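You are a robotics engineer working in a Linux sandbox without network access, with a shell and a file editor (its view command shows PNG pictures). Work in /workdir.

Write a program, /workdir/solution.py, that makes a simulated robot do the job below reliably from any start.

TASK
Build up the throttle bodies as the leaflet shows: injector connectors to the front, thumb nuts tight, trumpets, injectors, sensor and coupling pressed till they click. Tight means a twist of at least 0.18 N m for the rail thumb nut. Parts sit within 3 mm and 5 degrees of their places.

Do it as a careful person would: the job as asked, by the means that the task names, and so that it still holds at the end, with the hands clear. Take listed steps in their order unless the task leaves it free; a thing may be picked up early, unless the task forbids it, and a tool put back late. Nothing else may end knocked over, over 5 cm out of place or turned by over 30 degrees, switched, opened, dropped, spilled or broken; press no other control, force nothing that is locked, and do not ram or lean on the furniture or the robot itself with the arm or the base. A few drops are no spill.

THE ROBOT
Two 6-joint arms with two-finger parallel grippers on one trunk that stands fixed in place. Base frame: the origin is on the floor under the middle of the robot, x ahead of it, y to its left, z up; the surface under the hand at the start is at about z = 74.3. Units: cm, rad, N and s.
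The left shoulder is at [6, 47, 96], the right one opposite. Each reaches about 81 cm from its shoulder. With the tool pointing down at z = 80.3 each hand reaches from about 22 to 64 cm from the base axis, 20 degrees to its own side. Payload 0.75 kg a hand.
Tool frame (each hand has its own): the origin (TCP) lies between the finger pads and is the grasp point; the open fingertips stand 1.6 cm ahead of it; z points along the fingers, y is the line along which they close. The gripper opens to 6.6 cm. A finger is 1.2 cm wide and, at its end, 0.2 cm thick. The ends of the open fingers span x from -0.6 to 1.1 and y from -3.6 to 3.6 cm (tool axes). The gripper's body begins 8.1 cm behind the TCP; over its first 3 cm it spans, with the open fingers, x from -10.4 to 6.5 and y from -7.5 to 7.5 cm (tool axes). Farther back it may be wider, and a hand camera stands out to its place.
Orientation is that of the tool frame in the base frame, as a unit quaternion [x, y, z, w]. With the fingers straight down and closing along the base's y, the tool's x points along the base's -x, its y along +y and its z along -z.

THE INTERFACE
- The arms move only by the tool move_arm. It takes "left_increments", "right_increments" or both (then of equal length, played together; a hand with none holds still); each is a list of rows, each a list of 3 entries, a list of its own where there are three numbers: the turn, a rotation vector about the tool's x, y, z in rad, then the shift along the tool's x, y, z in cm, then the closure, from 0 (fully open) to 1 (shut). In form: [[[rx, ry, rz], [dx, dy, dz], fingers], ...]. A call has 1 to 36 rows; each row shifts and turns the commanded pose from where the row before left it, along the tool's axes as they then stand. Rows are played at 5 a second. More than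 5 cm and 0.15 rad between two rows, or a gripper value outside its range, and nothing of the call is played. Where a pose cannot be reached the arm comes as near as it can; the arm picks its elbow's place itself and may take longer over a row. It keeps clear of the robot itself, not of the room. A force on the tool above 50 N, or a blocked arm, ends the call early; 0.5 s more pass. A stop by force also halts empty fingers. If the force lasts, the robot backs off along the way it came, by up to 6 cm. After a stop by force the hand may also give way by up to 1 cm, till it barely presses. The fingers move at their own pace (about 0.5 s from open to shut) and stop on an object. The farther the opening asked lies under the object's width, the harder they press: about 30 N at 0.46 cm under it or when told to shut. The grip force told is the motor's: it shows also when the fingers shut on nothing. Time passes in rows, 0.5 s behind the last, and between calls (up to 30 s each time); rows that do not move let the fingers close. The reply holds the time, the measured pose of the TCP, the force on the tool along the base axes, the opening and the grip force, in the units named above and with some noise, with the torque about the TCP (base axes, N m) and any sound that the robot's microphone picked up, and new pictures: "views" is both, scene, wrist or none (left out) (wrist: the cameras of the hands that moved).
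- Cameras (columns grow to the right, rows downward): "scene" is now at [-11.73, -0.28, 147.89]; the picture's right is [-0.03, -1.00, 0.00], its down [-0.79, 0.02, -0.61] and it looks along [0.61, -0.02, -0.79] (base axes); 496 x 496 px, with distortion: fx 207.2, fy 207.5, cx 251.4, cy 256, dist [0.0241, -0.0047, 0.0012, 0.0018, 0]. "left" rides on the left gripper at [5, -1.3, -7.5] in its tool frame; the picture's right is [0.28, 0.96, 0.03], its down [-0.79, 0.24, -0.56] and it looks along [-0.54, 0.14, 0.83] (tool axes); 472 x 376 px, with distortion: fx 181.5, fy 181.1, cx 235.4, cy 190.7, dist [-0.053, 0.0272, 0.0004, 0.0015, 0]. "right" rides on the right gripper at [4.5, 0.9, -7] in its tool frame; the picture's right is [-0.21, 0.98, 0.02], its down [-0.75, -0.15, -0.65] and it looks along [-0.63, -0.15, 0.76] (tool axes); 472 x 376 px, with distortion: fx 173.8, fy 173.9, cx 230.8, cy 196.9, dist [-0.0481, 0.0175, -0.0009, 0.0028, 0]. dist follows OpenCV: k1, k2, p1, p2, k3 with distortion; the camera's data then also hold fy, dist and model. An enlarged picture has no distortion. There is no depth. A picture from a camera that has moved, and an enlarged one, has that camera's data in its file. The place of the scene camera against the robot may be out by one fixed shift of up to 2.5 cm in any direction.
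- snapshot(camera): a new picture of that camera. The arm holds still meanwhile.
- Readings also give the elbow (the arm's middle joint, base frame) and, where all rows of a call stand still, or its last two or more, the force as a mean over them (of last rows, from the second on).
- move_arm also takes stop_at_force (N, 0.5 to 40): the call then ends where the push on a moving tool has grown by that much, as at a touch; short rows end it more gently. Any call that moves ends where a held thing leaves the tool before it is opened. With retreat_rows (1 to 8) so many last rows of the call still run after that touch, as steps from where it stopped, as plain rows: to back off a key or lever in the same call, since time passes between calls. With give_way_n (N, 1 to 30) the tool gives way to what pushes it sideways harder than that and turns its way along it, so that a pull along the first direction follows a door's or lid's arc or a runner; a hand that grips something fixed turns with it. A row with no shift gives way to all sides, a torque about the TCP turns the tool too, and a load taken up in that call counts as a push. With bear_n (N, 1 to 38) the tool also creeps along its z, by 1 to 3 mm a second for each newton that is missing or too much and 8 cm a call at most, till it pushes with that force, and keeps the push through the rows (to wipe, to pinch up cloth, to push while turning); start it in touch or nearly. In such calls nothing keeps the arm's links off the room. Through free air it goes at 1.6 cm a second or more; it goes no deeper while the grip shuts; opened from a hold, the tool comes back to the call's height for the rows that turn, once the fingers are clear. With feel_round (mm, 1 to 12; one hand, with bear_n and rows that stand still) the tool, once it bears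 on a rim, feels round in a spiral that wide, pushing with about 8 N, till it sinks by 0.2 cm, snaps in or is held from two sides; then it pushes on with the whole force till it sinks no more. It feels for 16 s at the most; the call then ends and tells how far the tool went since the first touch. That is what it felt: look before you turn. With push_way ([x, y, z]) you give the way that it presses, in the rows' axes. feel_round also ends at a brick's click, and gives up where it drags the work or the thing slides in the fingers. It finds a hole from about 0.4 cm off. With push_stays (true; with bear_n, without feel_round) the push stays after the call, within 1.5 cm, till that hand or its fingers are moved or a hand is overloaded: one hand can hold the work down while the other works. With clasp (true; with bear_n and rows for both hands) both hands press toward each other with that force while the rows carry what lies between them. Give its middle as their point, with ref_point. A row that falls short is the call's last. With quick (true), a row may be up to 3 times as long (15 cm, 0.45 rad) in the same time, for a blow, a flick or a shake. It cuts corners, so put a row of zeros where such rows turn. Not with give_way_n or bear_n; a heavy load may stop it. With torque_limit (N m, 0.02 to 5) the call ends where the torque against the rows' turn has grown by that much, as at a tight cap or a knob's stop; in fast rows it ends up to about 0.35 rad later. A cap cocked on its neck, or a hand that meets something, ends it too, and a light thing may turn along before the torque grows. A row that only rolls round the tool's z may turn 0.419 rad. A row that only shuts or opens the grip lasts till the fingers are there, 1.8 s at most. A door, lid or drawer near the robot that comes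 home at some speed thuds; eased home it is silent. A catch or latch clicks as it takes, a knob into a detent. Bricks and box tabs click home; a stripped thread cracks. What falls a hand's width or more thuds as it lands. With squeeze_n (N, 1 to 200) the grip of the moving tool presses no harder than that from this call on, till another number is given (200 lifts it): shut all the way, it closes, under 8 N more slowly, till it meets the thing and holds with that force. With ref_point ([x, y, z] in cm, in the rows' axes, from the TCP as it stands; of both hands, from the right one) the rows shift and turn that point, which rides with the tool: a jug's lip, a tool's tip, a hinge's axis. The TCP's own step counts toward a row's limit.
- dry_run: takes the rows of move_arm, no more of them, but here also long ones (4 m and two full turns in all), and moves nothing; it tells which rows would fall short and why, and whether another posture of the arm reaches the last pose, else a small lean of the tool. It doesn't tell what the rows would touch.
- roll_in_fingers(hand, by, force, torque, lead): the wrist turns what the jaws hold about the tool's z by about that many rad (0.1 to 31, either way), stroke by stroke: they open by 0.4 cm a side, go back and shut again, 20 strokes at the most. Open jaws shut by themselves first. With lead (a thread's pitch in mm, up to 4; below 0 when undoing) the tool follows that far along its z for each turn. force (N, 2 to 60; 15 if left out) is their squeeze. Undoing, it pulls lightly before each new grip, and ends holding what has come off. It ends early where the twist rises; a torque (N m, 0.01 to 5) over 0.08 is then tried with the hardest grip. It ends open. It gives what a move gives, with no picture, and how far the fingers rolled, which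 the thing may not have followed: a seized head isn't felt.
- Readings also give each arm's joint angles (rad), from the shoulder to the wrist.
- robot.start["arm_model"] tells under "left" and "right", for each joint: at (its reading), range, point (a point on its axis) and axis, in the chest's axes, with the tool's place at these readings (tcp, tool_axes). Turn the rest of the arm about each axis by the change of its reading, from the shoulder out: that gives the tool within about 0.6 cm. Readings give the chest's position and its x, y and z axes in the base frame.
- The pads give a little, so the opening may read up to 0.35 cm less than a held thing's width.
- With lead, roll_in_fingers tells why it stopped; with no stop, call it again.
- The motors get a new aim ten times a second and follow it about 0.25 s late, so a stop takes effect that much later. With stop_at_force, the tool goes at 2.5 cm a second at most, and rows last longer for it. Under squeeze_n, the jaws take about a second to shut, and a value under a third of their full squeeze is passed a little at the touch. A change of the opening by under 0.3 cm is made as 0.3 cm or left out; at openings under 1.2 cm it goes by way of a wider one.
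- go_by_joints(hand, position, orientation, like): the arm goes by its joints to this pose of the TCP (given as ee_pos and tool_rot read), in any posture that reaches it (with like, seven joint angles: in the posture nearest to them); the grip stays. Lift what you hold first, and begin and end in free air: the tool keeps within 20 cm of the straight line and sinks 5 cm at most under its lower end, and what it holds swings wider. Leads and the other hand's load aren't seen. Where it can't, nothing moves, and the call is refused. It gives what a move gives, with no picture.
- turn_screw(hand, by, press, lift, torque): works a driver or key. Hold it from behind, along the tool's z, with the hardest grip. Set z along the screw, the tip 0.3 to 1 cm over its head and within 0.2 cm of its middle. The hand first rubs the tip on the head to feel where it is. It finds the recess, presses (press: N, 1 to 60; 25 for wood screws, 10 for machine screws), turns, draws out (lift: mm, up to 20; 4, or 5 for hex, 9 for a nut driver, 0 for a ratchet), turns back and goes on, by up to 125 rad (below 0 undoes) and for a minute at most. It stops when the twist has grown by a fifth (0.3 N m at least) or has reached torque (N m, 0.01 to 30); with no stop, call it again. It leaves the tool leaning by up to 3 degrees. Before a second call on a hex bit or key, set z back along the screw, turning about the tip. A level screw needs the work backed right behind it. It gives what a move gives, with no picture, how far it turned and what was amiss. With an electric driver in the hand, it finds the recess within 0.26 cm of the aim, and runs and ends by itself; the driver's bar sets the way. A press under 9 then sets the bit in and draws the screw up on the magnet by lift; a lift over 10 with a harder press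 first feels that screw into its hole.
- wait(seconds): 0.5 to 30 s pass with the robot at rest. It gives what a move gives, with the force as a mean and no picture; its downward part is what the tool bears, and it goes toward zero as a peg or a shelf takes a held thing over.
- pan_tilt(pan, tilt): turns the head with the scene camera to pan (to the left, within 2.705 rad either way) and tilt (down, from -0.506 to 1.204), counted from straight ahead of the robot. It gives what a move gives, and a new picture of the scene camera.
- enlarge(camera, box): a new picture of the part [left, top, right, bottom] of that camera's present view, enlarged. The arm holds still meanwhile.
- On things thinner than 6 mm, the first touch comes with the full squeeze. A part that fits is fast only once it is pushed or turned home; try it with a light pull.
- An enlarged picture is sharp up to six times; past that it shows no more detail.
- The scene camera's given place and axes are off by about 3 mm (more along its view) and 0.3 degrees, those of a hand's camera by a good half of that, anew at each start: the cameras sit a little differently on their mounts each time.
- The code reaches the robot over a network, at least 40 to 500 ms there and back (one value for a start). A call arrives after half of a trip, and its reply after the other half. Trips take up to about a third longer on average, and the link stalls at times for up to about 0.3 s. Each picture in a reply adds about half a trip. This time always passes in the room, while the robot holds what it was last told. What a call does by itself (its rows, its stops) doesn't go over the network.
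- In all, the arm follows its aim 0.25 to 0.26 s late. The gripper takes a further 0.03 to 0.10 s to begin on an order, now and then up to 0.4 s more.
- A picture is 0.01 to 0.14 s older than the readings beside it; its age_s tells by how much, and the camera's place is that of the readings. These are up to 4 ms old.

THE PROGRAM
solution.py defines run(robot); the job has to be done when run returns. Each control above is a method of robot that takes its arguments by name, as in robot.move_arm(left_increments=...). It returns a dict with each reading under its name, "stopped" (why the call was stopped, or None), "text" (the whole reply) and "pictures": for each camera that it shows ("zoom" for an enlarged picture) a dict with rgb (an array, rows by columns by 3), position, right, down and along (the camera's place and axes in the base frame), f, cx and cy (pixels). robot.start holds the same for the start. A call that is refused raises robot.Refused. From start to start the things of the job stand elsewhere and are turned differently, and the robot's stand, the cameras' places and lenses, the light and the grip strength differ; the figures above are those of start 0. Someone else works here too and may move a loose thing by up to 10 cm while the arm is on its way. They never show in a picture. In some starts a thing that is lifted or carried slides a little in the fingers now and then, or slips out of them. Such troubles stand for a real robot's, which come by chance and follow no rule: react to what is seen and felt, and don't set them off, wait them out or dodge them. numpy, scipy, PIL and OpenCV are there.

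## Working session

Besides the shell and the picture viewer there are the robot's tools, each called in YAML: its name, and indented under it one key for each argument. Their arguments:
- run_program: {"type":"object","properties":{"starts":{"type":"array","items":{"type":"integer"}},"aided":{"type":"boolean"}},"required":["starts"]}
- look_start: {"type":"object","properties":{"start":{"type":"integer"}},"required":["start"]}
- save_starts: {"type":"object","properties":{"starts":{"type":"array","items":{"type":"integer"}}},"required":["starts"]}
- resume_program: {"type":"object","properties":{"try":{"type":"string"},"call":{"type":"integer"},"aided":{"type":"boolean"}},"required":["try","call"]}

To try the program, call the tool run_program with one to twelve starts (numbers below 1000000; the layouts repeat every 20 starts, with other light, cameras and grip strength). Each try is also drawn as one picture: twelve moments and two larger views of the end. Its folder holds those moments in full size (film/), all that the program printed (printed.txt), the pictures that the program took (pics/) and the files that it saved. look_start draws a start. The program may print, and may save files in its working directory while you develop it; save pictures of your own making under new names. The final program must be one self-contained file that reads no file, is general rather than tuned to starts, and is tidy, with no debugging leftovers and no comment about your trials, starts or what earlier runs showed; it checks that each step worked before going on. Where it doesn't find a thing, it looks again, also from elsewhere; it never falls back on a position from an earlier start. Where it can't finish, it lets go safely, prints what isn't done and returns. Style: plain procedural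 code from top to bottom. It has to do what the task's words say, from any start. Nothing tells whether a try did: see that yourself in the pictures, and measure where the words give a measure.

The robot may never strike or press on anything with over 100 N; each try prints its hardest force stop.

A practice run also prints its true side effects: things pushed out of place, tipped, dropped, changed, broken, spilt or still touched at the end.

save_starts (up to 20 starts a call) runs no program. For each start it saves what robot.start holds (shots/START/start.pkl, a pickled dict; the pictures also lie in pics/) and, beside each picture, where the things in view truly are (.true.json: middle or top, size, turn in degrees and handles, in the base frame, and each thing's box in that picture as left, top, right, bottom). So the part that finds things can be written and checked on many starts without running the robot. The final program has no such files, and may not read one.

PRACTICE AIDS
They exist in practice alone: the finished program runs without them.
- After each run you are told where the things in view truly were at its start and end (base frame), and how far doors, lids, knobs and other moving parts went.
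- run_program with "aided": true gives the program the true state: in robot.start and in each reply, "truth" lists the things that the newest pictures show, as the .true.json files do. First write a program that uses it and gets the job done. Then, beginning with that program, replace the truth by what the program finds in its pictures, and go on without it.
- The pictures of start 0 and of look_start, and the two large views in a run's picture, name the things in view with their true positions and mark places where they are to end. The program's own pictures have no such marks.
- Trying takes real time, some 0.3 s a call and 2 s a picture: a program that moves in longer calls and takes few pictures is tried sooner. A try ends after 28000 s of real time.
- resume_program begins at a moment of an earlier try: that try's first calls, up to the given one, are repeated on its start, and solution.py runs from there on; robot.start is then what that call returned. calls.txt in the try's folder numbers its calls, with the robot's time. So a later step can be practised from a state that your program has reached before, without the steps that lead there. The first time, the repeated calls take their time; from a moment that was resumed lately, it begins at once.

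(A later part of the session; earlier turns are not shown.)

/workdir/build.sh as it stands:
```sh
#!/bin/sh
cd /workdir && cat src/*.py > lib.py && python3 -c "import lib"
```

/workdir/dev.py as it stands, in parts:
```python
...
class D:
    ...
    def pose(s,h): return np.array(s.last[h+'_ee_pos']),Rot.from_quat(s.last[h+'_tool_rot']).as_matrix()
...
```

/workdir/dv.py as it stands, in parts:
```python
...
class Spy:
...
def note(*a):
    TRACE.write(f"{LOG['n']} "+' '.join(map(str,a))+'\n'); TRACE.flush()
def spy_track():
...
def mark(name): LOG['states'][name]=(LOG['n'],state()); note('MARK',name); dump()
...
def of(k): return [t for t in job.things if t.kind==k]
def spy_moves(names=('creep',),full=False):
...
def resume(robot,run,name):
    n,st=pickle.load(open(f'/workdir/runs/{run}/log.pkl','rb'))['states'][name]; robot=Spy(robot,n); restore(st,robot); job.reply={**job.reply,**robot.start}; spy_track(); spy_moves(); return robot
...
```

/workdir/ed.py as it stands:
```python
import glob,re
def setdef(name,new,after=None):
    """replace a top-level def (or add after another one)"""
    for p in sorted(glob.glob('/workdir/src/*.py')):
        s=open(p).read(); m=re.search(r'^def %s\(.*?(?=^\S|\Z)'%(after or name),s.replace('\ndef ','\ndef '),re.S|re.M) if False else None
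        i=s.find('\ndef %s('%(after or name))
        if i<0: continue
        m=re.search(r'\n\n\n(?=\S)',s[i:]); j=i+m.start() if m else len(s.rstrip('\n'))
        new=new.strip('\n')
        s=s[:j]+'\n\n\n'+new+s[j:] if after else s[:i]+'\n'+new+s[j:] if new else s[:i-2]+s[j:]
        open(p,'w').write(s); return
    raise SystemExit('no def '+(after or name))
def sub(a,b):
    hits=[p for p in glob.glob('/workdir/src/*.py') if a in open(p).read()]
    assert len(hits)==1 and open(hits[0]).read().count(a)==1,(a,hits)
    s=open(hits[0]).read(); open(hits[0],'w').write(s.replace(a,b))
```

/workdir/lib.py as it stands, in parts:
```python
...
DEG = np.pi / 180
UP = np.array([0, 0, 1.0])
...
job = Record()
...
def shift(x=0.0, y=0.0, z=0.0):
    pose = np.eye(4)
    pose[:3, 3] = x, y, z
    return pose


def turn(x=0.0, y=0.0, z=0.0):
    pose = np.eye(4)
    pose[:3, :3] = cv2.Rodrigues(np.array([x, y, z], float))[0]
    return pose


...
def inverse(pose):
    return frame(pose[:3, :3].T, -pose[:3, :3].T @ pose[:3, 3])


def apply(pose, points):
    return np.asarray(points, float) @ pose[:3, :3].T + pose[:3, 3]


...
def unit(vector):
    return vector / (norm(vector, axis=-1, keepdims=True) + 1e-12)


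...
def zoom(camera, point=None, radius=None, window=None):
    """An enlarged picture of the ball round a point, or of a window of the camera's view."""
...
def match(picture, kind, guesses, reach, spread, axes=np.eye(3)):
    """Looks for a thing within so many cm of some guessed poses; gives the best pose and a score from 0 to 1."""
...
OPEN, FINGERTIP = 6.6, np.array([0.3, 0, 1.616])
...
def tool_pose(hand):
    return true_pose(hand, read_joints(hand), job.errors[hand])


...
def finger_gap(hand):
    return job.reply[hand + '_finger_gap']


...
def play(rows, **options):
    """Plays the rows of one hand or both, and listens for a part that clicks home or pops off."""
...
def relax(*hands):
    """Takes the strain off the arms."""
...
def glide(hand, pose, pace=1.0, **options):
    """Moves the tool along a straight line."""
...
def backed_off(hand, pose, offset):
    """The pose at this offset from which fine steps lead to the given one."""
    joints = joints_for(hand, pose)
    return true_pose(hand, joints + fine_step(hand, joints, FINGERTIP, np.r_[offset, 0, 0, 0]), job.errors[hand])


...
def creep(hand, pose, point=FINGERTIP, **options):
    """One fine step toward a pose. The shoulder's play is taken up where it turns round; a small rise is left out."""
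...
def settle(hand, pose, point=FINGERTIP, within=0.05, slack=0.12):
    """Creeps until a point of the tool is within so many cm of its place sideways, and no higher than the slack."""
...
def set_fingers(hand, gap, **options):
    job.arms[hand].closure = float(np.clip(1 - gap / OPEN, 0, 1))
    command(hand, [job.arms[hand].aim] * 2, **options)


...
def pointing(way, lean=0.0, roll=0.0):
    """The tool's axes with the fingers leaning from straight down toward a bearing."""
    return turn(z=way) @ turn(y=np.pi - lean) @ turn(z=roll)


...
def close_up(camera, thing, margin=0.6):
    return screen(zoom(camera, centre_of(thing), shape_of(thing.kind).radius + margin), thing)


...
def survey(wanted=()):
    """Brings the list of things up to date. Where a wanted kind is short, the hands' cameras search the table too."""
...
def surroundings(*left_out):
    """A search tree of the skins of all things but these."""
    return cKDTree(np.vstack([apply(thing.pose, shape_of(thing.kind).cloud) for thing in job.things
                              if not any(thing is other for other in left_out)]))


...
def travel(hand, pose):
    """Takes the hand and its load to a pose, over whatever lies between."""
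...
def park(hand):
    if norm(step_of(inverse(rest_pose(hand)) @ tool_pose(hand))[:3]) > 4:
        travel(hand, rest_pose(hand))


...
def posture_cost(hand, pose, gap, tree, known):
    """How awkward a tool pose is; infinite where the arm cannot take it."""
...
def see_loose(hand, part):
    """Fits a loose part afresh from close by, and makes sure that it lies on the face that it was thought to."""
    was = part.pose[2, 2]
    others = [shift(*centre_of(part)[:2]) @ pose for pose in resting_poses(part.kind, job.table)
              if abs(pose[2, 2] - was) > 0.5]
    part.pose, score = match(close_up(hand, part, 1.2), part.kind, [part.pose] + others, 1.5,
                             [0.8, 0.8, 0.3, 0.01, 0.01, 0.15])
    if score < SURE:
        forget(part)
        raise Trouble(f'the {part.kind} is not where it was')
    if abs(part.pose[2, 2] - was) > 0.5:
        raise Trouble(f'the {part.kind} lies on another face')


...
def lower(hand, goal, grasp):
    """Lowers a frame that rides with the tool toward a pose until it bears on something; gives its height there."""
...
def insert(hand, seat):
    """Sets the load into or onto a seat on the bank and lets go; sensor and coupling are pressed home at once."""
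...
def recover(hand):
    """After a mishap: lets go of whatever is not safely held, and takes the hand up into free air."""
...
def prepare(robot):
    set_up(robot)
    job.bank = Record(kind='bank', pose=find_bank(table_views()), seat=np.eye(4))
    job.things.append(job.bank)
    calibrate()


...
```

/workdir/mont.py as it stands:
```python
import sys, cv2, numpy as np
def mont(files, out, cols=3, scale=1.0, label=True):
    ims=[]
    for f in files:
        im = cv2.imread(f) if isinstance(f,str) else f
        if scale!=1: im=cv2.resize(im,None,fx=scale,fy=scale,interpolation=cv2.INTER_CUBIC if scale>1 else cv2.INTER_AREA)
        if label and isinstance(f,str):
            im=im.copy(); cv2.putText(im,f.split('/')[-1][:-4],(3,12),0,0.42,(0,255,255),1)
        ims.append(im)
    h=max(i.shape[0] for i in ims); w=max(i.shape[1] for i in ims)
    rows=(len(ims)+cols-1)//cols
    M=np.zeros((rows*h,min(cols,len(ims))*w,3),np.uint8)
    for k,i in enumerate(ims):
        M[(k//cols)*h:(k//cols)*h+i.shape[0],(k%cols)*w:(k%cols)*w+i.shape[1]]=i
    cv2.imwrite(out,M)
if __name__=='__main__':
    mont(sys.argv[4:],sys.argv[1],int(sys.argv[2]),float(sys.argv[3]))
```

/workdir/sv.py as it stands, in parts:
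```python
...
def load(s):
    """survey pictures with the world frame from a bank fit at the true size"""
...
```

```bash
cd /workdir && for r in 022 023 024 025 026 027 028; do echo "== $r"; grep -c ring runs/${r}_start18/solution.py; done; cat runs/025_start18/solution.py | head -50 | cut -c1-200; echo ======; cat runs/026_start18/solution.py | head -40 | cut -c1-200
```

```text
== 022
0
== 023
0
== 024
0
== 025
1
== 026
2
== 027
2
== 028
1
import sys; sys.path.insert(0,'/workdir')
from exp import *
def run(robot):
    robot=resume(robot,'024_start18','end'); job.table+=.2
    for t in job.things:
        if t.seat is not None and t.kind in('sensor','injector'): t.seat[2,3]=2.4
        if t.kind=='nut': t.seat[2,3]=8.95
    move_bank(shift(z=.2)@job.bank.pose)
    try:
      for h,nut in zip(HANDS,of('nut')):
        arm=job.arms[h]; arm.closure=1-3.8/OPEN
        axes = pointing(bearing(nut.pose[:3, 3] - SHOULDERS[h]), 0, -2.5) @ shift(z=-FINGERTIP[2] - 0.4)
        travel(h, backed_off(h, shift(*nut.pose[:3, 3]) @ axes, 2.5 * UP)); lib.see_bank(h)
        nut.pose, found = lib.track(close_up(h, nut), nut, 0.7, [0.06, 0.06, 0.5, 0.01, 0.01, 0.01])
        settle(h, shift(*nut.pose[:3, 3] + 0.8 * UP) @ axes, np.zeros(3), within=0.15, slack=0.3)
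        settle(h, shift(*nut.pose[:3, 3]) @ axes, np.zeros(3), within=0.1)
        done=False
        for k in range(6):
            set_fingers(h,0); T=[]
            if h=='left':
              for i in range(16):
                lib.roll(h,.3); T.append(job.reply[h+'_torque'][2])
                if abs(T[-1])>.3: done=True; break
            else:
              try: lib.roll(h,4.8,.25,torque_limit=.12)
              except Trouble as e:
                done=True; T.append(job.reply[h+'_torque'][2])
                for i in range(8):
                    lib.roll(h,.04); T.append(job.reply[h+'_torque'][2])
                    if abs(T[-1])>.4: break
            print(T,read_joints(h)[5],finger_gap(h))
            set_fingers(h,3.8); print(job.reply[h+'_torque'])
            if done: break
            lib.roll(h,-4.8)
        lib.glide(h,shift(z=3.5)@tool_pose(h)); anchor(h); park(h)
    except Trouble as e: print(e)
    finally: mark('end'); dump()
======
import sys; sys.path.insert(0,'/workdir')
from exp import *
def run(robot):
    robot=resume(robot,'025_start18','end')
    for t in job.things:
        if t.seat is None: t.pose=shift(z=.2)@t.pose
    try:
        put(of('coupling')[0],(0,RAIL_Y,8.8),range(0,360,15)); park('left'); mark('coupling')
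        for th,x in zip(of('ring'),BODY_X[::-1]):
            seat=shift(x,BODY_Y,8.4)
            p=plan(th,[(job.bank.pose@seat@turn(z=a*DEG),0) for a in range(0,360,15)],['right']); h=p.hand; arm=job.arms[h]; print(th.kind,h,round(p.cost,2),np.degrees(np.arccos(-p.grasp[2,2])).round(
            seat=inverse(job.bank.pose)@p.goal; lib.pick(th,h,p.grasp)
            travel(h, backed_off(h, job.bank.pose @ seat @ arm.grasp, 2 * UP)); lib.see_load(h); lib.see_bank(h); goal=job.bank.pose@seat
            settle(h, goal @ arm.grasp, inverse(arm.grasp)[:3, 3], within=0.07, slack=0.2); lib.lower(h,goal); lib.let_go(h)
            th.seat=shift(x,BODY_Y,6.32); lib.see_bank(h); lib.track(close_up(h,th),th,.5,[.3,.3,.5,.05,.05,.1])
        mark('rings')
        for th,x in zip(of('short trumpet')+of('long trumpet'),(-7.5,7.5,0)): put(th,(x,BODY_Y,7.0),range(0,360,15),['right'])
        park('right')
    except Trouble as e: print(e)
    finally: mark('end'); dump()
```

```bash
cd /workdir && cat > solution.py <<'E'
import sys; sys.path.insert(0,'/workdir')
from dv import *
def run(robot):
    spy_track(); spy_moves(); robot=Spy(robot); lib.prepare(robot); mark('-2')
    lib.survey(); h='right'; arm=job.arms[h]; ims=[]
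    for gap in (4.6,4.3,3.9,3.4):
      for lean in (0,32):
            best=None
            for r in of('ring'):
                P=shift(*r.pose[:3,3]); tree=surroundings(r)
                for q in range(0,360,15):
                    g=turn(z=q*DEG)@shift(0,0,.15+.5*np.sin(lean*DEG))@pointing(0,lean*DEG)@shift(*-FINGERTIP)
                    c=posture_cost(h,P@g,5.8,tree,{})
                    if c<np.inf and(best is None or c<best[0]): best=(c,r,P,g)
            if best is None: print('none',gap,lean); continue
            c,r,P,g=best; r.pose=P; note('TRIAL',gap,lean)
            try:
                arm.closure=1-5.8/OPEN; back=unit(UP-(P@g)[:3,2])
                lib.travel(h,backed_off(h,P@g,5*back)); lib.see_loose(h,r); P=shift(*r.pose[:3,3]); r.pose=P
                lib.settle(h,shift(*3*back)@P@g,within=.3,slack=.6); lib.settle(h,shift(*back)@P@g,within=.2,slack=.3); lib.settle(h,P@g,within=.15)
                lib.lower(h,P,g); lib.relax(h)
                def shot(tag):
                    im=zoom(h,apply(tool_pose(h),FINGERTIP),3.6).rgb[::-1,::-1,::-1].copy(); cv2.putText(im,f'{tag} {gap} {lean} g{finger_gap(h)}',(5,25),0,.8,(0,255,0),2); cv2.imwrite(f'p{len(ims):02d}.jpg',im); ims.append(1)
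                lib.set_fingers(h,gap*job.scale); shot('shut')
                lib.creep(h,shift(z=3)@tool_pose(h)); T=tool_pose(h)
                lib.glide(h,shift(0,0,6)@T,pace=4); lib.glide(h,T,pace=4); shot('up')
                lib.glide(h,shift(z=-2.3)@tool_pose(h)); lib.set_fingers(h,5.8); shot('open')
                lib.glide(h,shift(z=4)@tool_pose(h))
            except Trouble as e: note('PRINT',e); lib.recover(h)
    lib.park(h); mark('end'); print(job.scale)
E
```

```text
(no output)
```

run_program:
  starts: [103,115]
  aided: true

```text
start 103: the program ran to its end; ended at 382 s after 228 calls; force stops 0; side effects: none; picture: runs/033_start103/film.png
truly, at the start (base frame, cm): trumpet seal ring middle [31.4, 5.0, 73.8]; trumpet seal ring middle [29.3, -7.5, 73.8]; trumpet seal ring middle [66.0, -35.2, 73.8]; fuel rail middle [54.7, 35.8, 75.0], turned -111.0 degrees; short intake trumpet middle [52.4, -21.5, 75.4], turned -158.0 degrees; green injector middle [61.6, 36.0, 76.6], turned -96.0 degrees; long intake trumpet middle [48.9, -46.2, 76.4], turned 171.0 degrees; green injector middle [61.1, 31.4, 76.6], turned -96.0 degrees; short intake trumpet middle [49.9, -29.5, 75.4], turned 118.0 degrees; green injector middle [60.6, 26.9, 76.6], turned -96.0 degrees; air pressure sensor middle [62.7, 40.5, 76.0], turned -96.0 degrees; fuel coupling middle [31.2, 19.0, 75.1], turned 30.0 degrees; rail thumb nut middle [45.0, 31.5, 74.2], turned 94.0 degrees; rail thumb nut middle [38.5, 34.0, 74.2], turned 69.0 degrees; throttle body bank middle [50.8, 3.6, 78.4], turned -85.0 degrees
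truly, at the end (base frame, cm): trumpet seal ring middle [31.0, 4.2, 73.8]; trumpet seal ring middle [58.2, -21.0, 73.8]; trumpet seal ring middle [66.2, -37.6, 75.6]; fuel rail middle [54.7, 35.8, 75.0], turned -111.0 degrees; short intake trumpet middle [52.4, -21.5, 75.4], turned -158.0 degrees; green injector middle [61.6, 36.0, 76.6], turned -96.0 degrees; long intake trumpet middle [48.9, -46.2, 76.4], turned 171.0 degrees; green injector middle [61.1, 31.4, 76.6], turned -96.0 degrees; short intake trumpet middle [49.9, -29.5, 75.4], turned 118.0 degrees; green injector middle [60.6, 26.9, 76.6], turned -96.0 degrees; air pressure sensor middle [62.7, 40.5, 76.0], turned -96.0 degrees; fuel coupling middle [31.2, 19.0, 75.1], turned 30.0 degrees; rail thumb nut middle [45.0, 31.5, 74.2], turned 94.0 degrees; rail thumb nut middle [38.5, 34.0, 74.2], turned 69.0 degrees
0.9513008999325714

start 115: the program ran to its end; ended at 252 s after 183 calls; force stops 0; side effects: none; picture: runs/033_start115/film.png
truly, at the start (base frame, cm): trumpet seal ring middle [30.8, -3.3, 74.6]; trumpet seal ring middle [54.2, -26.4, 74.6]; trumpet seal ring middle [52.7, -47.2, 74.6]; fuel rail middle [59.9, 11.9, 75.8], turned -80.0 degrees; short intake trumpet middle [65.6, -38.4, 76.1], turned 103.0 degrees; green injector middle [52.8, 37.8, 77.4], turned -84.0 degrees; long intake trumpet middle [64.6, -26.0, 77.2], turned 95.0 degrees; green injector middle [53.3, 33.4, 77.4], turned -84.0 degrees; short intake trumpet middle [50.7, -18.2, 76.1], turned 111.0 degrees; green injector middle [53.8, 28.9, 77.4], turned -84.0 degrees; air pressure sensor middle [52.9, 42.3, 76.8], turned -84.0 degrees; fuel coupling middle [33.0, 26.6, 75.9],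 turned 76.0 degrees; rail thumb nut middle [44.5, 28.3, 75.0], turned -133.0 degrees; rail thumb nut middle [33.0, 40.4, 75.0], turned 114.0 degrees; throttle body bank middle [49.3, 5.2, 79.1], turned -64.0 degrees
truly, at the end (base frame, cm): trumpet seal ring middle [30.4, -3.2, 74.6]; trumpet seal ring middle [54.3, -26.5, 74.6]; trumpet seal ring middle [52.8, -47.5, 74.6]; fuel rail middle [59.9, 11.9, 75.8], turned -80.0 degrees; short intake trumpet middle [65.6, -38.4, 76.1], turned 103.0 degrees; green injector middle [52.8, 37.8, 77.4], turned -84.0 degrees; long intake trumpet middle [64.6, -26.0, 77.2], turned 95.0 degrees; green injector middle [53.3, 33.4, 77.4], turned -84.0 degrees; short intake trumpet middle [50.7, -18.2, 76.1], turned 111.0 degrees; green injector middle [53.8, 28.9, 77.4], turned -84.0 degrees; air pressure sensor middle [52.9, 42.3, 76.8], turned -84.0 degrees; fuel coupling middle [33.0, 26.6, 75.9], turned 76.0 degrees; rail thumb nut middle [44.5, 28.3, 75.0], turned -133.0 degrees; rail thumb nut middle [33.0, 40.4, 75.0], turned 114.0 degrees
none 3.4 32
0.9397159199067856
```

```bash
cd /workdir && rm -f tmp/a.png tmp/b.png; python3 -c "
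import cv2,glob,numpy as np
for r,o in(('033_start103','a'),('033_start115','b')):
    L=[cv2.resize(cv2.imread(f),(283,226),interpolation=cv2.INTER_AREA) for f in sorted(glob.glob(f'runs/{r}/p??.jpg'))]
    L+=[L[0]*0]*(-len(L)%6)
    cv2.imwrite(f'tmp/{o}.png',np.vstack([np.hstack(L[i:i+6]) for i in range(0,len(L),6)]))
"; grep -h "TRIAL\|PRINT\|EVENT" runs/033_start103/trace.txt | cut -c1-150
```

```text
96 TRIAL 4.6 0
115 TRIAL 4.6 32
134 TRIAL 4.3 0
136 PRINT the ring is not where it was
140 TRIAL 4.3 32
142 PRINT the ring is not where it was
146 TRIAL 3.9 0
167 TRIAL 3.9 32
187 TRIAL 3.4 0
205 TRIAL 3.4 32
```

View /workdir/tmp/a.png

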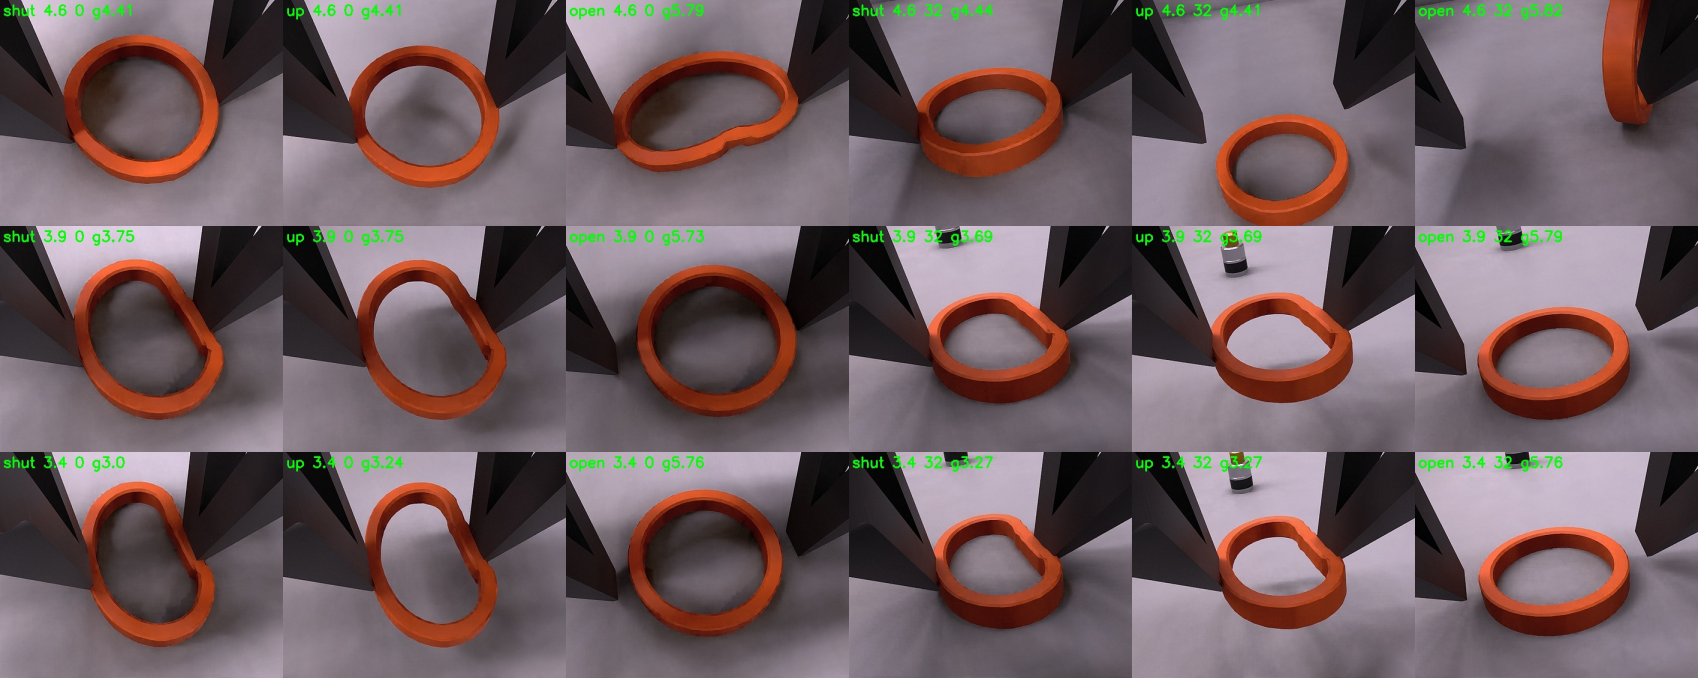

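View /workdir/tmp/b.png

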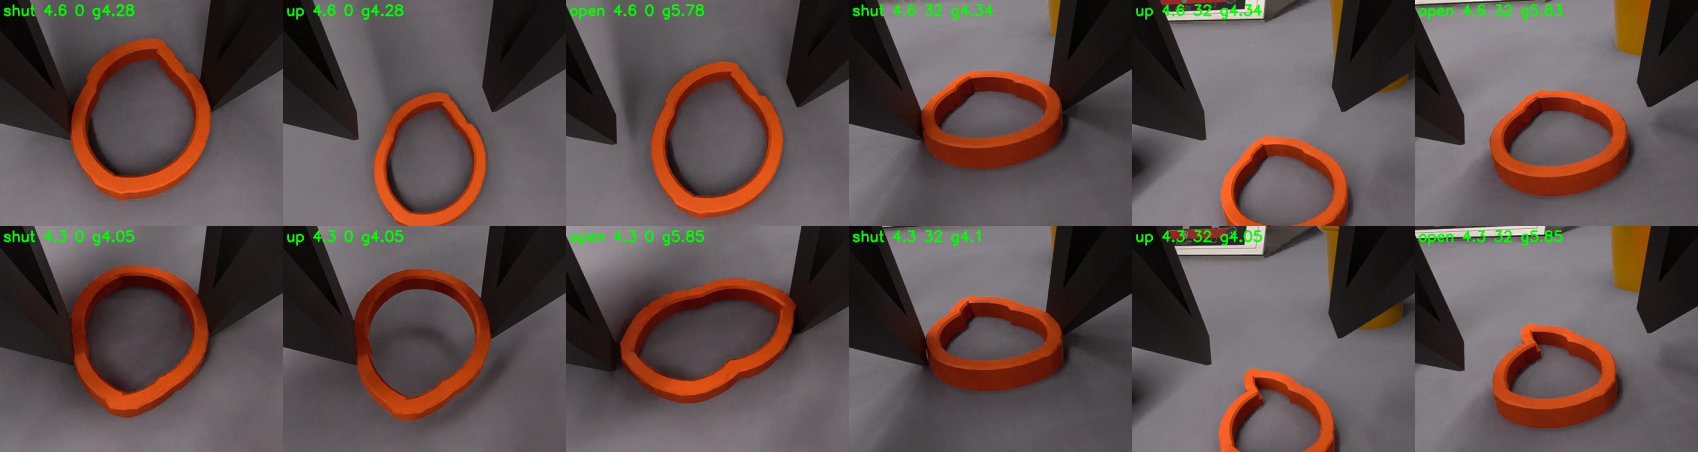

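```bash
cd /workdir && for s in 103 104 115 116; do echo "== $s"; grep -E "TRIAL|pick>set_fingers|SEE see_load" runs/032_start$s/trace.txt | awk '/TRIAL/{printf "\n%s %s:", $3,$4} /set_fingers/{match($0,/gap[-0-9.]+ g[-0-9.]+/); printf " %s", substr($0,RSTART+3,RLENGTH-3)} /SEE/{printf " q%s",$NF}' | paste -sd'|' | cut -c1-700; done; cat t41.py; grep -h "squeeze" -l runs/*/solution.py runs/*/calls.txt | head
```

```text
== 103
|0.55 0: 1.02 g0.1 0.6 g0.1 q0.37|0.55 0: 0.93 g0.1 0.63 g0.0 q0.32|0.55 16: 1.02 g0.2 0.48 g0.0 q0.26|0.55 16: 0.99 g0.5 0.54 g0.1 q0.22|0.45 0: 0.9 g0.1 0.36 g0.0 q0.62|0.45 0: 0.99 g0.1 0.39 g0.1 q0.36|0.45 16: 0.96 g0.2 0.36 g0.3 q0.32|0.45 16: 0.9 g0.1 0.39 g0.0 q0.21|0.35 0: 0.72 g0.3 0.42 g0.1 q0.45|0.35 0: 0.9 g0.0 0.33 g0.2 q0.49|0.35 16: 0.81 g0.1 0.39 g0.1 q0.29|0.35 16: 0.81 g0.7 0.45 g1.1 q0.2
== 104
|0.5 8: 1.01 g0.1 0.44 g0.1 q0.24|0.5 8: 0.85 g0.0 0.46 g0.0 q0.17|0.5 32: 0.92 g0.7 0.62 g1.1 q0.09|0.5 32:|0.42 8: 0.78 g0.0 0.35 g0.0 q0.29|0.42 8: 0.92 g0.0 0.46 g0.1 q0.23|0.42 32:|0.32 8: 0.74 g0.6 0.3 g0.0 q0.55|0.32 8: 0.74 g0.0 0.39 g0.7 q0.25
== 115
|0.55 0: 1.01 g0.1 0.59 g0.1 q0.66|0.55 0: 0.97 g0.1 0.58 g0.0 q0.48|0.55 16: 0.95 g0.1 0.52 g0.4 q0.35|0.55 16: 1.01 g0.0 0.61 g0.1 q0.17|0.45 0: 0.86 g0.0 0.4 g0.0 q0.33|0.45 0: 0.85 g0.0 0.49 g0.1 q0.21|0.45 16: 0.88 g0.0 0.43 g0.0 q0.15|0.45 16:|0.35 0: 0.83 g0.0 0.4 g0.0 q0.34|0.35 0:|0.35 16:
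== 116
|0.5 8: 0.93 g1.7 0.51 g0.0 q0.17|0.5 8: 0.96 g0.1 0.54 g0.1 q0.18|0.5 32: 0.9 g0.1 0.6 g2.6 q0.12|0.5 32: 1.02 g0.0 0.42 g0.1 q0.23|0.42 8: 0.84 g2.1 0.45 g0.1 q0.32|0.42 8: 0.93 g0.1 0.48 g0.0 q0.33|0.42 32: 0.84 g0.0 0.36 g0.0 q0.55|0.42 32: 0.81 g0.1 0.39 g0.1 q0.31|0.32 8: 0.84 g0.2 0.42 g0.1 q0.35|0.32 8: 0.84 g0.0 0.27 g0.5 q0.79|0.32 32: 0.87 g1.6 0.33 g0.0 q0.7|0.32 32: 0.87 g0.0 0.33 g0.0 q0.44
import re,cv2,sys
from mont import mont
ims=[]
for s in sys.argv[1:]:
    run='runs/'+s; cur=None
    for l in open(run+'/trace.txt'):
        w=l.split()
        if w[1]=='TRIAL': cur=' '.join(w[2:5])
        elif 'see_loose' in l: zl=re.findall(r'-?\d+\.\d*',l)[2]; ql=w[-1]
        elif 'pick>set_fingers' in l: z=re.findall(r'-?\d+\.\d*',l)[2]; g=re.search(r'gap\S+ g\S+',l)[0]
        elif 'pick>creep' in l: g2=re.search(r'gap\S+ g\S+',l)[0]
        elif 'see_load' in l and cur:
            t=f'{s[-3:]} {cur} seen{zl} touch{z} {g} {g2} q{w[-1]}'; print(t)
            im=cv2.resize(cv2.imread(f'{run}/v{int(w[0]):04d}.jpg'),None,fx=.45,fy=.45,interpolation=cv2.INTER_AREA); cv2.putText(im,f'{s[-3:]} {cur} {g2[3:]}',(2,12),0,.42,(0,255,255)); ims.append(im); cur=None
mont(ims,'tmp/a.png',9)
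runs/017_start18/solution.py
```

```bash
cd /workdir && rm -f tmp/a.png; python3 -c "
import cv2,re
from mont import mont
ims=[]
for run in('030_start115','032_start115'):
  for l in open(f'runs/{run}/trace.txt'):
    w=l.split()
    if w[1]=='SEE' and len(w)>4 and w[4]=='ring' and w[2] in('see_load','see_loose','inspect'):
        im=cv2.resize(cv2.imread(f'runs/{run}/v{int(w[0]):04d}.jpg'),None,fx=.36,fy=.36,interpolation=cv2.INTER_AREA); cv2.putText(im,f'{w[0]} {w[2][4:]} {w[-1]}',(2,12),0,.42,(0,255,255)); ims.append(im)
print(len(ims)); mont(ims,'tmp/a.png',11)
"
```

```text
27
```

View /workdir/tmp/a.png

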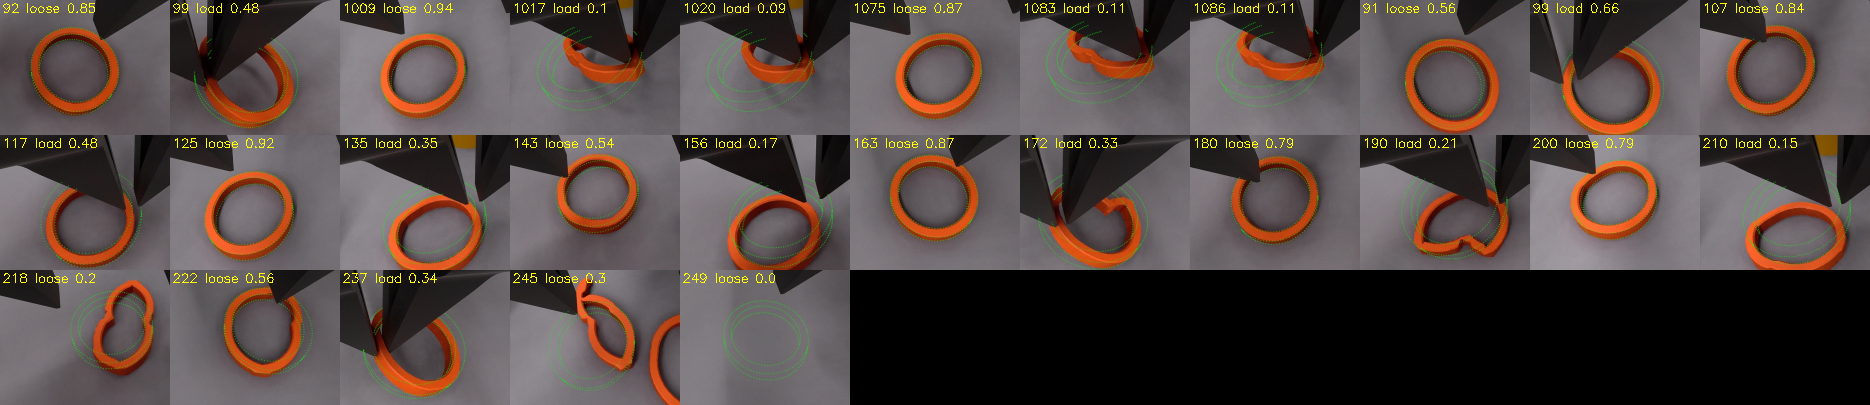

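```bash
cd /workdir && grep MARK runs/033_start115/trace.txt runs/033_start103/trace.txt; cat > ringp.py <<'E'
from dv import *
IMS=[]
def shot(h,tag,pt=None):
    im=zoom(h,apply(tool_pose(h),FINGERTIP) if pt is None else pt,3.6).rgb[::-1,::-1,::-1].copy(); cv2.putText(im,f'{tag} g{finger_gap(h)} {job.reply[h+"_gripper_force"]}',(5,25),0,.8,(0,255,0),2); cv2.imwrite(f'p{len(IMS):02d}.jpg',im); IMS.append(1)
def slow(h,gap,n,**k):
    arm=job.arms[h]; c0=arm.closure; arm.closure=float(1-gap/OPEN)
    lib.play({h:[[[0,0,0],[0,0,0],float(c)] for c in list(np.linspace(c0,arm.closure,n+1)[1:])+[arm.closure]]},**k)
def trial(h,r,lean,close,tag,dz=0,skip=0):
    arm=job.arms[h]; P=shift(*r.pose[:3,3]); tree=surroundings(r); L=[]
    for q in range(0,360,15):
      for side in(1,-1):
        g=turn(z=q*DEG)@shift(0,side*2.26*job.scale,.15+.5*np.sin(lean*DEG))@pointing(0,lean*DEG)@shift(*-FINGERTIP)
        L.append((posture_cost(h,P@g,1.8,tree,{}),g))
    L.sort(key=lambda x:x[0]); c,g=L[skip]
    if c==np.inf: print('none',tag); return
    note('TRIAL',tag,lean)
    try:
        arm.closure=1-4.5/OPEN; back=unit(UP-(P@g)[:3,2])
        lib.travel(h,backed_off(h,P@g,5*back)); lib.see_loose(h,r); P=shift(*r.pose[:3,3]); r.pose=P; arm.closure=1-1.8/OPEN
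        lib.settle(h,shift(*3*back)@P@g,within=.3,slack=.6); lib.settle(h,shift(*back)@P@g,within=.2,slack=.3); lib.settle(h,P@g,within=.15)
        lib.lower(h,P,g); lib.relax(h)
        if dz: lib.creep(h,shift(z=dz)@tool_pose(h))
        c=apply(inverse(tool_pose(h)),P[:3,3]); pt=lambda:apply(tool_pose(h),c)
        shot(h,f'{tag} {lean}',pt()); close(h); shot(h,'shut',pt())
        lib.creep(h,shift(z=3)@tool_pose(h)); T=tool_pose(h); shot(h,'up',pt())
        lib.glide(h,shift(0,0,6)@T,pace=4); lib.glide(h,T,pace=4); shot(h,'up2',pt())
        lib.glide(h,shift(z=-2.3)@tool_pose(h)); lib.set_fingers(h,1.8,squeeze_n=200); shot(h,'open',pt())
        lib.glide(h,shift(z=4)@tool_pose(h)); job.robot.wait(seconds=3); shot(h,'after',P[:3,3])
    except Trouble as e: note('PRINT',e); lib.recover(h)
E
cat > solution.py <<'E'
import sys; sys.path.insert(0,'/workdir')
from ringp import *
def run(robot):
    robot=resume(robot,'033_start115','-2'); lib.survey(); h='right'; R=of('ring')
    W=[('sq2',lambda h:lib.set_fingers(h,0,squeeze_n=2)),('slow.25',lambda h:slow(h,.25,14)),('slow0',lambda h:slow(h,0,16))]
    for k,lean in enumerate((0,16)):
        for r,(tag,f) in zip(R,W): trial(h,r,lean,f,tag,skip=2*k)
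    lib.park(h)
E
cat > pm.py <<'E'
import cv2,glob,sys,os,numpy as np
n=int(sys.argv[1]); L=[]
for r in sys.argv[2:]:
    L+=[cv2.resize(cv2.imread(f),(1700//max(n,6),1355//max(n,6)),interpolation=cv2.INTER_AREA) for f in sorted(glob.glob(f'runs/{r}/p??.jpg'))]
    L+=[L[0]*0]*(-len(L)%n)
cv2.imwrite('tmp/a.png',np.vstack([np.hstack(L[i:i+n]) for i in range(0,len(L),n)]))
E
```

```text
runs/033_start115/trace.txt:54 MARK -2
runs/033_start115/trace.txt:183 MARK end
runs/033_start103/trace.txt:55 MARK -2
runs/033_start103/trace.txt:228 MARK end
```

resume_program:
  try: "033_start115"
  call: 54

```text
start 115: the program ran to its end; ended at 275 s after 144 calls; force stops 0; side effects: none; picture: runs/034_start115/film.png
truly, at the start (base frame, cm): trumpet seal ring middle [30.8, -3.3, 74.6]; trumpet seal ring middle [54.2, -26.4, 74.6]; trumpet seal ring middle [52.7, -47.2, 74.6]; fuel rail middle [59.9, 11.9, 75.8], turned -80.0 degrees; short intake trumpet middle [65.6, -38.4, 76.1], turned 103.0 degrees; green injector middle [52.8, 37.8, 77.4], turned -84.0 degrees; long intake trumpet middle [64.6, -26.0, 77.2], turned 95.0 degrees; green injector middle [53.3, 33.4, 77.4], turned -84.0 degrees; short intake trumpet middle [50.7, -18.2, 76.1], turned 111.0 degrees; green injector middle [53.8, 28.9, 77.4], turned -84.0 degrees; air pressure sensor middle [52.9, 42.3, 76.8], turned -84.0 degrees; fuel coupling middle [33.0, 26.6, 75.9], turned 76.0 degrees; rail thumb nut middle [44.5, 28.3, 75.0], turned -133.0 degrees; rail thumb nut middle [33.0, 40.4, 75.0], turned 114.0 degrees; throttle body bank middle [49.3, 5.2, 79.1], turned -64.0 degrees
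truly, at the end (base frame, cm): trumpet seal ring middle [29.6, -3.3, 74.6]; trumpet seal ring middle [49.1, -42.8, 74.9]; trumpet seal ring middle [43.2, -11.2, 74.6]; fuel rail middle [59.9, 11.9, 75.8], turned -80.0 degrees; short intake trumpet middle [65.6, -38.4, 76.1], turned 103.0 degrees; green injector middle [52.8, 37.8, 77.4], turned -84.0 degrees; long intake trumpet middle [64.6, -26.0, 77.2], turned 95.0 degrees; green injector middle [53.3, 33.4, 77.4], turned -84.0 degrees; short intake trumpet middle [50.7, -18.2, 76.1], turned 111.0 degrees; green injector middle [53.8, 28.9, 77.4], turned -84.0 degrees; air pressure sensor middle [52.9, 42.3, 76.8], turned -84.0 degrees; fuel coupling middle [33.0, 26.6, 75.9], turned 76.0 degrees; rail thumb nut middle [44.5, 28.3, 75.0], turned -133.0 degrees; rail thumb nut middle [33.0, 40.4, 75.0], turned 114.0 degrees
```

```bash
cd /workdir && rm -f tmp/a.png; python3 pm.py 6 034_start115; grep -h "TRIAL\|PRINT\|EVENT" runs/034_start115/trace.txt | cut -c1-150
```

```text
91 TRIAL sq2 0
116 TRIAL slow.25 0
118 PRINT the ring is not where it was
122 TRIAL slow0 0
144 TRIAL sq2 16
168 TRIAL slow.25 16
191 TRIAL slow0 16
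193 PRINT the ring is not where it was
```

View /workdir/tmp/a.png

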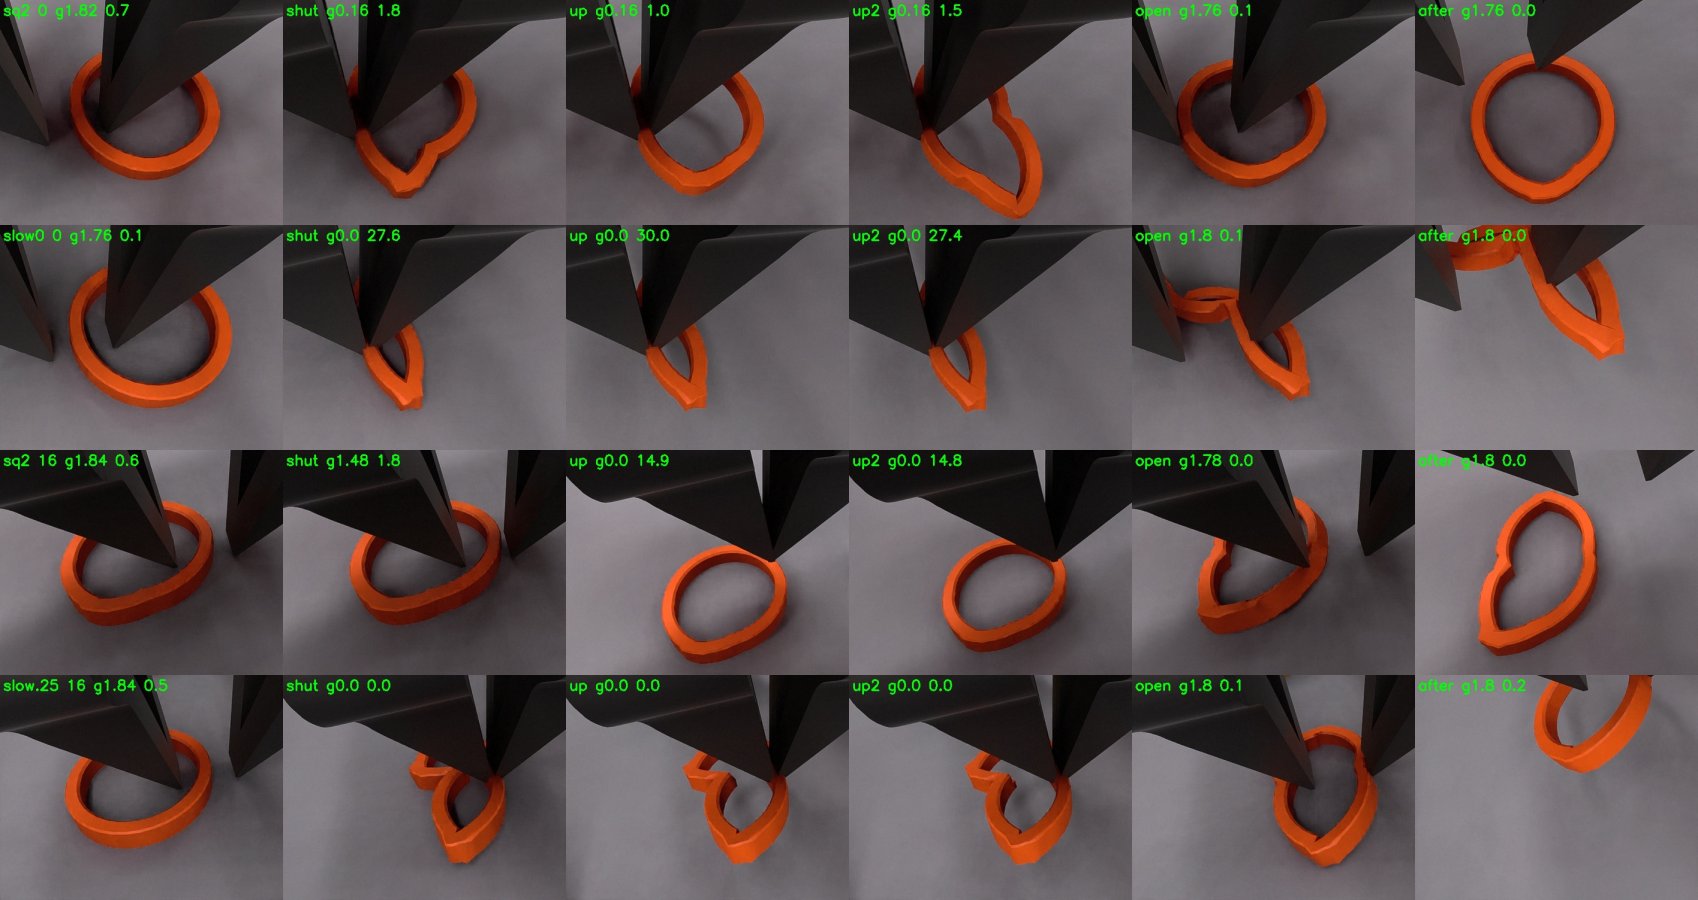

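```bash
cd /workdir && rm -f tmp/a.png; grep "SEE see_loose" runs/034_start115/trace.txt | cut -c1-120; python3 -c "
import cv2,re,glob
from mont import mont
ims=[cv2.resize(cv2.imread(f),None,fx=.6,fy=.6,interpolation=cv2.INTER_AREA) for f in sorted(glob.glob('runs/034_start115/v0[01]*.jpg'))[-6:]]
mont(ims,'tmp/a.png',6)
"; python3 -c "
import json,glob
for s in (115,103,104,116,18):
    for f in glob.glob(f'shots/{s}/pics/*scene*.true.json'):
        print(s,[t for t in json.load(open(f)) if 'seal' in t['name']][:1])
"; ls shots | tr '\n' ' '
```

```text
93 SEE see_loose r ring [-0.43  0.34  0.33  0.26 -0.66 -0.22] q 0.86
118 SEE see_loose r ring [-0.62  0.06 -0.32  0.01  0.01  0.01] q 0.5
124 SEE see_loose r ring [-0.54  0.05 -0.27  0.02 -0.03  0.01] q 0.54
146 SEE see_loose r ring [-0.67  0.11 -0.11 -0.44  0.01 -0.01] q 0.63
170 SEE see_loose r ring [ 0.03  0.    0.67 -0.07  0.1   0.04] q 0.9
193 SEE see_loose r ring [ 0.14  0.05  0.02  0.   -0.   -0.  ] q 0.0
0 1 10 1006 11 12 13 14 15 16 17 18 19 2 20 21 26 3 4 46 5 6 7 8 9 Traceback (most recent call last):
  File "<string>", line 5, in <module>
    print(s,[t for t in json.load(open(f)) if 'seal' in t['name']][:1])
                                                        ~^^^^^^^^
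TypeError: string indices must be integers, not 'str'
```

View /workdir/tmp/a.png

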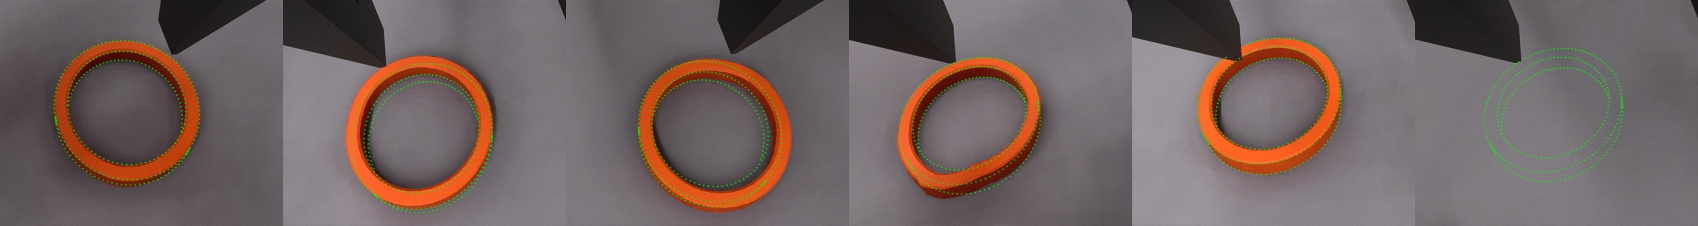

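```bash
cd /workdir && python3 - <<'E'
from ed import *
sub("""    part.pose, score = match(close_up(hand, part, 1.2), part.kind, [part.pose] + others, 1.5,
                             [0.8, 0.8, 0.3, 0.01, 0.01, 0.15])""","""    guesses = [shift(z=rise) @ part.pose for rise in (0, 0.6, -0.6)] + others
    part.pose, score = match(close_up(hand, part, 1.2), part.kind, guesses, 1.5, [0.8, 0.8, 0.3, 0.01, 0.01, 0.15])""")
E
./build.sh; cat >> ringp.py <<'E'
def trial2(h,r,lean,gap,skip=0):
    arm=job.arms[h]; P=shift(*r.pose[:3,3]); tree=surroundings(r); L=[]
    for q in range(0,360,15):
        g=turn(z=q*DEG)@shift(0,0,.15+.5*np.sin(lean*DEG))@pointing(0,lean*DEG)@shift(*-FINGERTIP)
        L.append((posture_cost(h,P@g,4,tree,{}),g))
    L.sort(key=lambda x:x[0]); c,g=L[skip]
    if c==np.inf: print('none',gap); return
    note('TRIAL',gap,lean)
    try:
        arm.closure=1-4.5/OPEN; back=unit(UP-(P@g)[:3,2])
        lib.travel(h,backed_off(h,P@g,5*back)); lib.see_loose(h,r); P=shift(*r.pose[:3,3]); r.pose=P; arm.closure=1-1.2/OPEN
        lib.settle(h,shift(*3*back)@P@g,within=.3,slack=.6); lib.settle(h,shift(*back)@P@g,within=.2,slack=.3); lib.settle(h,P@g,within=.15)
        lib.lower(h,P,g); lib.relax(h)
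        slow(h,gap*job.scale,8); shot(h,f'{gap} {lean}')
        lib.creep(h,shift(z=3)@tool_pose(h)); T=tool_pose(h)
        lib.glide(h,shift(0,0,6)@T,pace=4); lib.glide(h,T,pace=4); shot(h,'up2')
        lib.glide(h,shift(z=-2.3)@tool_pose(h)); lib.set_fingers(h,1.2)
        lib.glide(h,shift(z=4)@tool_pose(h)); shot(h,'after',P[:3,3])
    except Trouble as e: note('PRINT',e); lib.recover(h)
E
cat > solution.py <<'E'
import sys; sys.path.insert(0,'/workdir')
from ringp import *
def run(robot):
    robot=resume(robot,'033_start115','-2'); lib.survey(); h='right'; R=of('ring')
    for k,lean in enumerate((0,24)):
        for r,gap in zip(R*2,(3.8,4.2,4.6,5.0)): trial2(h,r,lean,gap,skip=2*k)
    lib.park(h)
E
```

```text
(no output)
```

resume_program:
  try: "033_start115"
  call: 54

```text
start 115: the program ran to its end; ended at 315 s after 167 calls; force stops 0; side effects: none; picture: runs/035_start115/film.png
truly, at the start (base frame, cm): trumpet seal ring middle [30.8, -3.3, 74.6]; trumpet seal ring middle [54.2, -26.4, 74.6]; trumpet seal ring middle [52.7, -47.2, 74.6]; fuel rail middle [59.9, 11.9, 75.8], turned -80.0 degrees; short intake trumpet middle [65.6, -38.4, 76.1], turned 103.0 degrees; green injector middle [52.8, 37.8, 77.4], turned -84.0 degrees; long intake trumpet middle [64.6, -26.0, 77.2], turned 95.0 degrees; green injector middle [53.3, 33.4, 77.4], turned -84.0 degrees; short intake trumpet middle [50.7, -18.2, 76.1], turned 111.0 degrees; green injector middle [53.8, 28.9, 77.4], turned -84.0 degrees; air pressure sensor middle [52.9, 42.3, 76.8], turned -84.0 degrees; fuel coupling middle [33.0, 26.6, 75.9], turned 76.0 degrees; rail thumb nut middle [44.5, 28.3, 75.0], turned -133.0 degrees; rail thumb nut middle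 [33.0, 40.4, 75.0], turned 114.0 degrees; throttle body bank middle [49.3, 5.2, 79.1], turned -64.0 degrees
truly, at the end (base frame, cm): trumpet seal ring middle [30.9, -3.3, 74.6]; trumpet seal ring middle [54.0, -26.0, 74.6]; trumpet seal ring middle [52.7, -46.3, 74.6]; fuel rail middle [59.9, 11.9, 75.8], turned -80.0 degrees; short intake trumpet middle [65.6, -38.4, 76.1], turned 103.0 degrees; green injector middle [52.8, 37.8, 77.4], turned -84.0 degrees; long intake trumpet middle [64.6, -26.0, 77.2], turned 95.0 degrees; green injector middle [53.3, 33.4, 77.4], turned -84.0 degrees; short intake trumpet middle [50.7, -18.2, 76.1], turned 111.0 degrees; green injector middle [53.8, 28.9, 77.4], turned -84.0 degrees; air pressure sensor middle [52.9, 42.3, 76.8], turned -84.0 degrees; fuel coupling middle [33.0, 26.6, 75.9], turned 76.0 degrees; rail thumb nut middle [44.5, 28.3, 75.0], turned -133.0 degrees; rail thumb nut middle [33.0, 40.4, 75.0], turned 114.0 degrees
```

```bash
cd /workdir && rm -f tmp/a.png; python3 pm.py 9 035_start115; grep -h "TRIAL\|PRINT\|EVENT" runs/035_start115/trace.txt | cut -c1-150 | paste -sd' '
```

```text
91 TRIAL 3.8 0 112 TRIAL 4.2 0 131 TRIAL 4.6 0 150 TRIAL 5.0 0 171 TRIAL 3.8 24 190 TRIAL 4.2 24 192 PRINT the ring is not where it was 196 TRIAL 4.6 24 214 TRIAL 5.0 24 216 PRINT the ring is not where it was
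```

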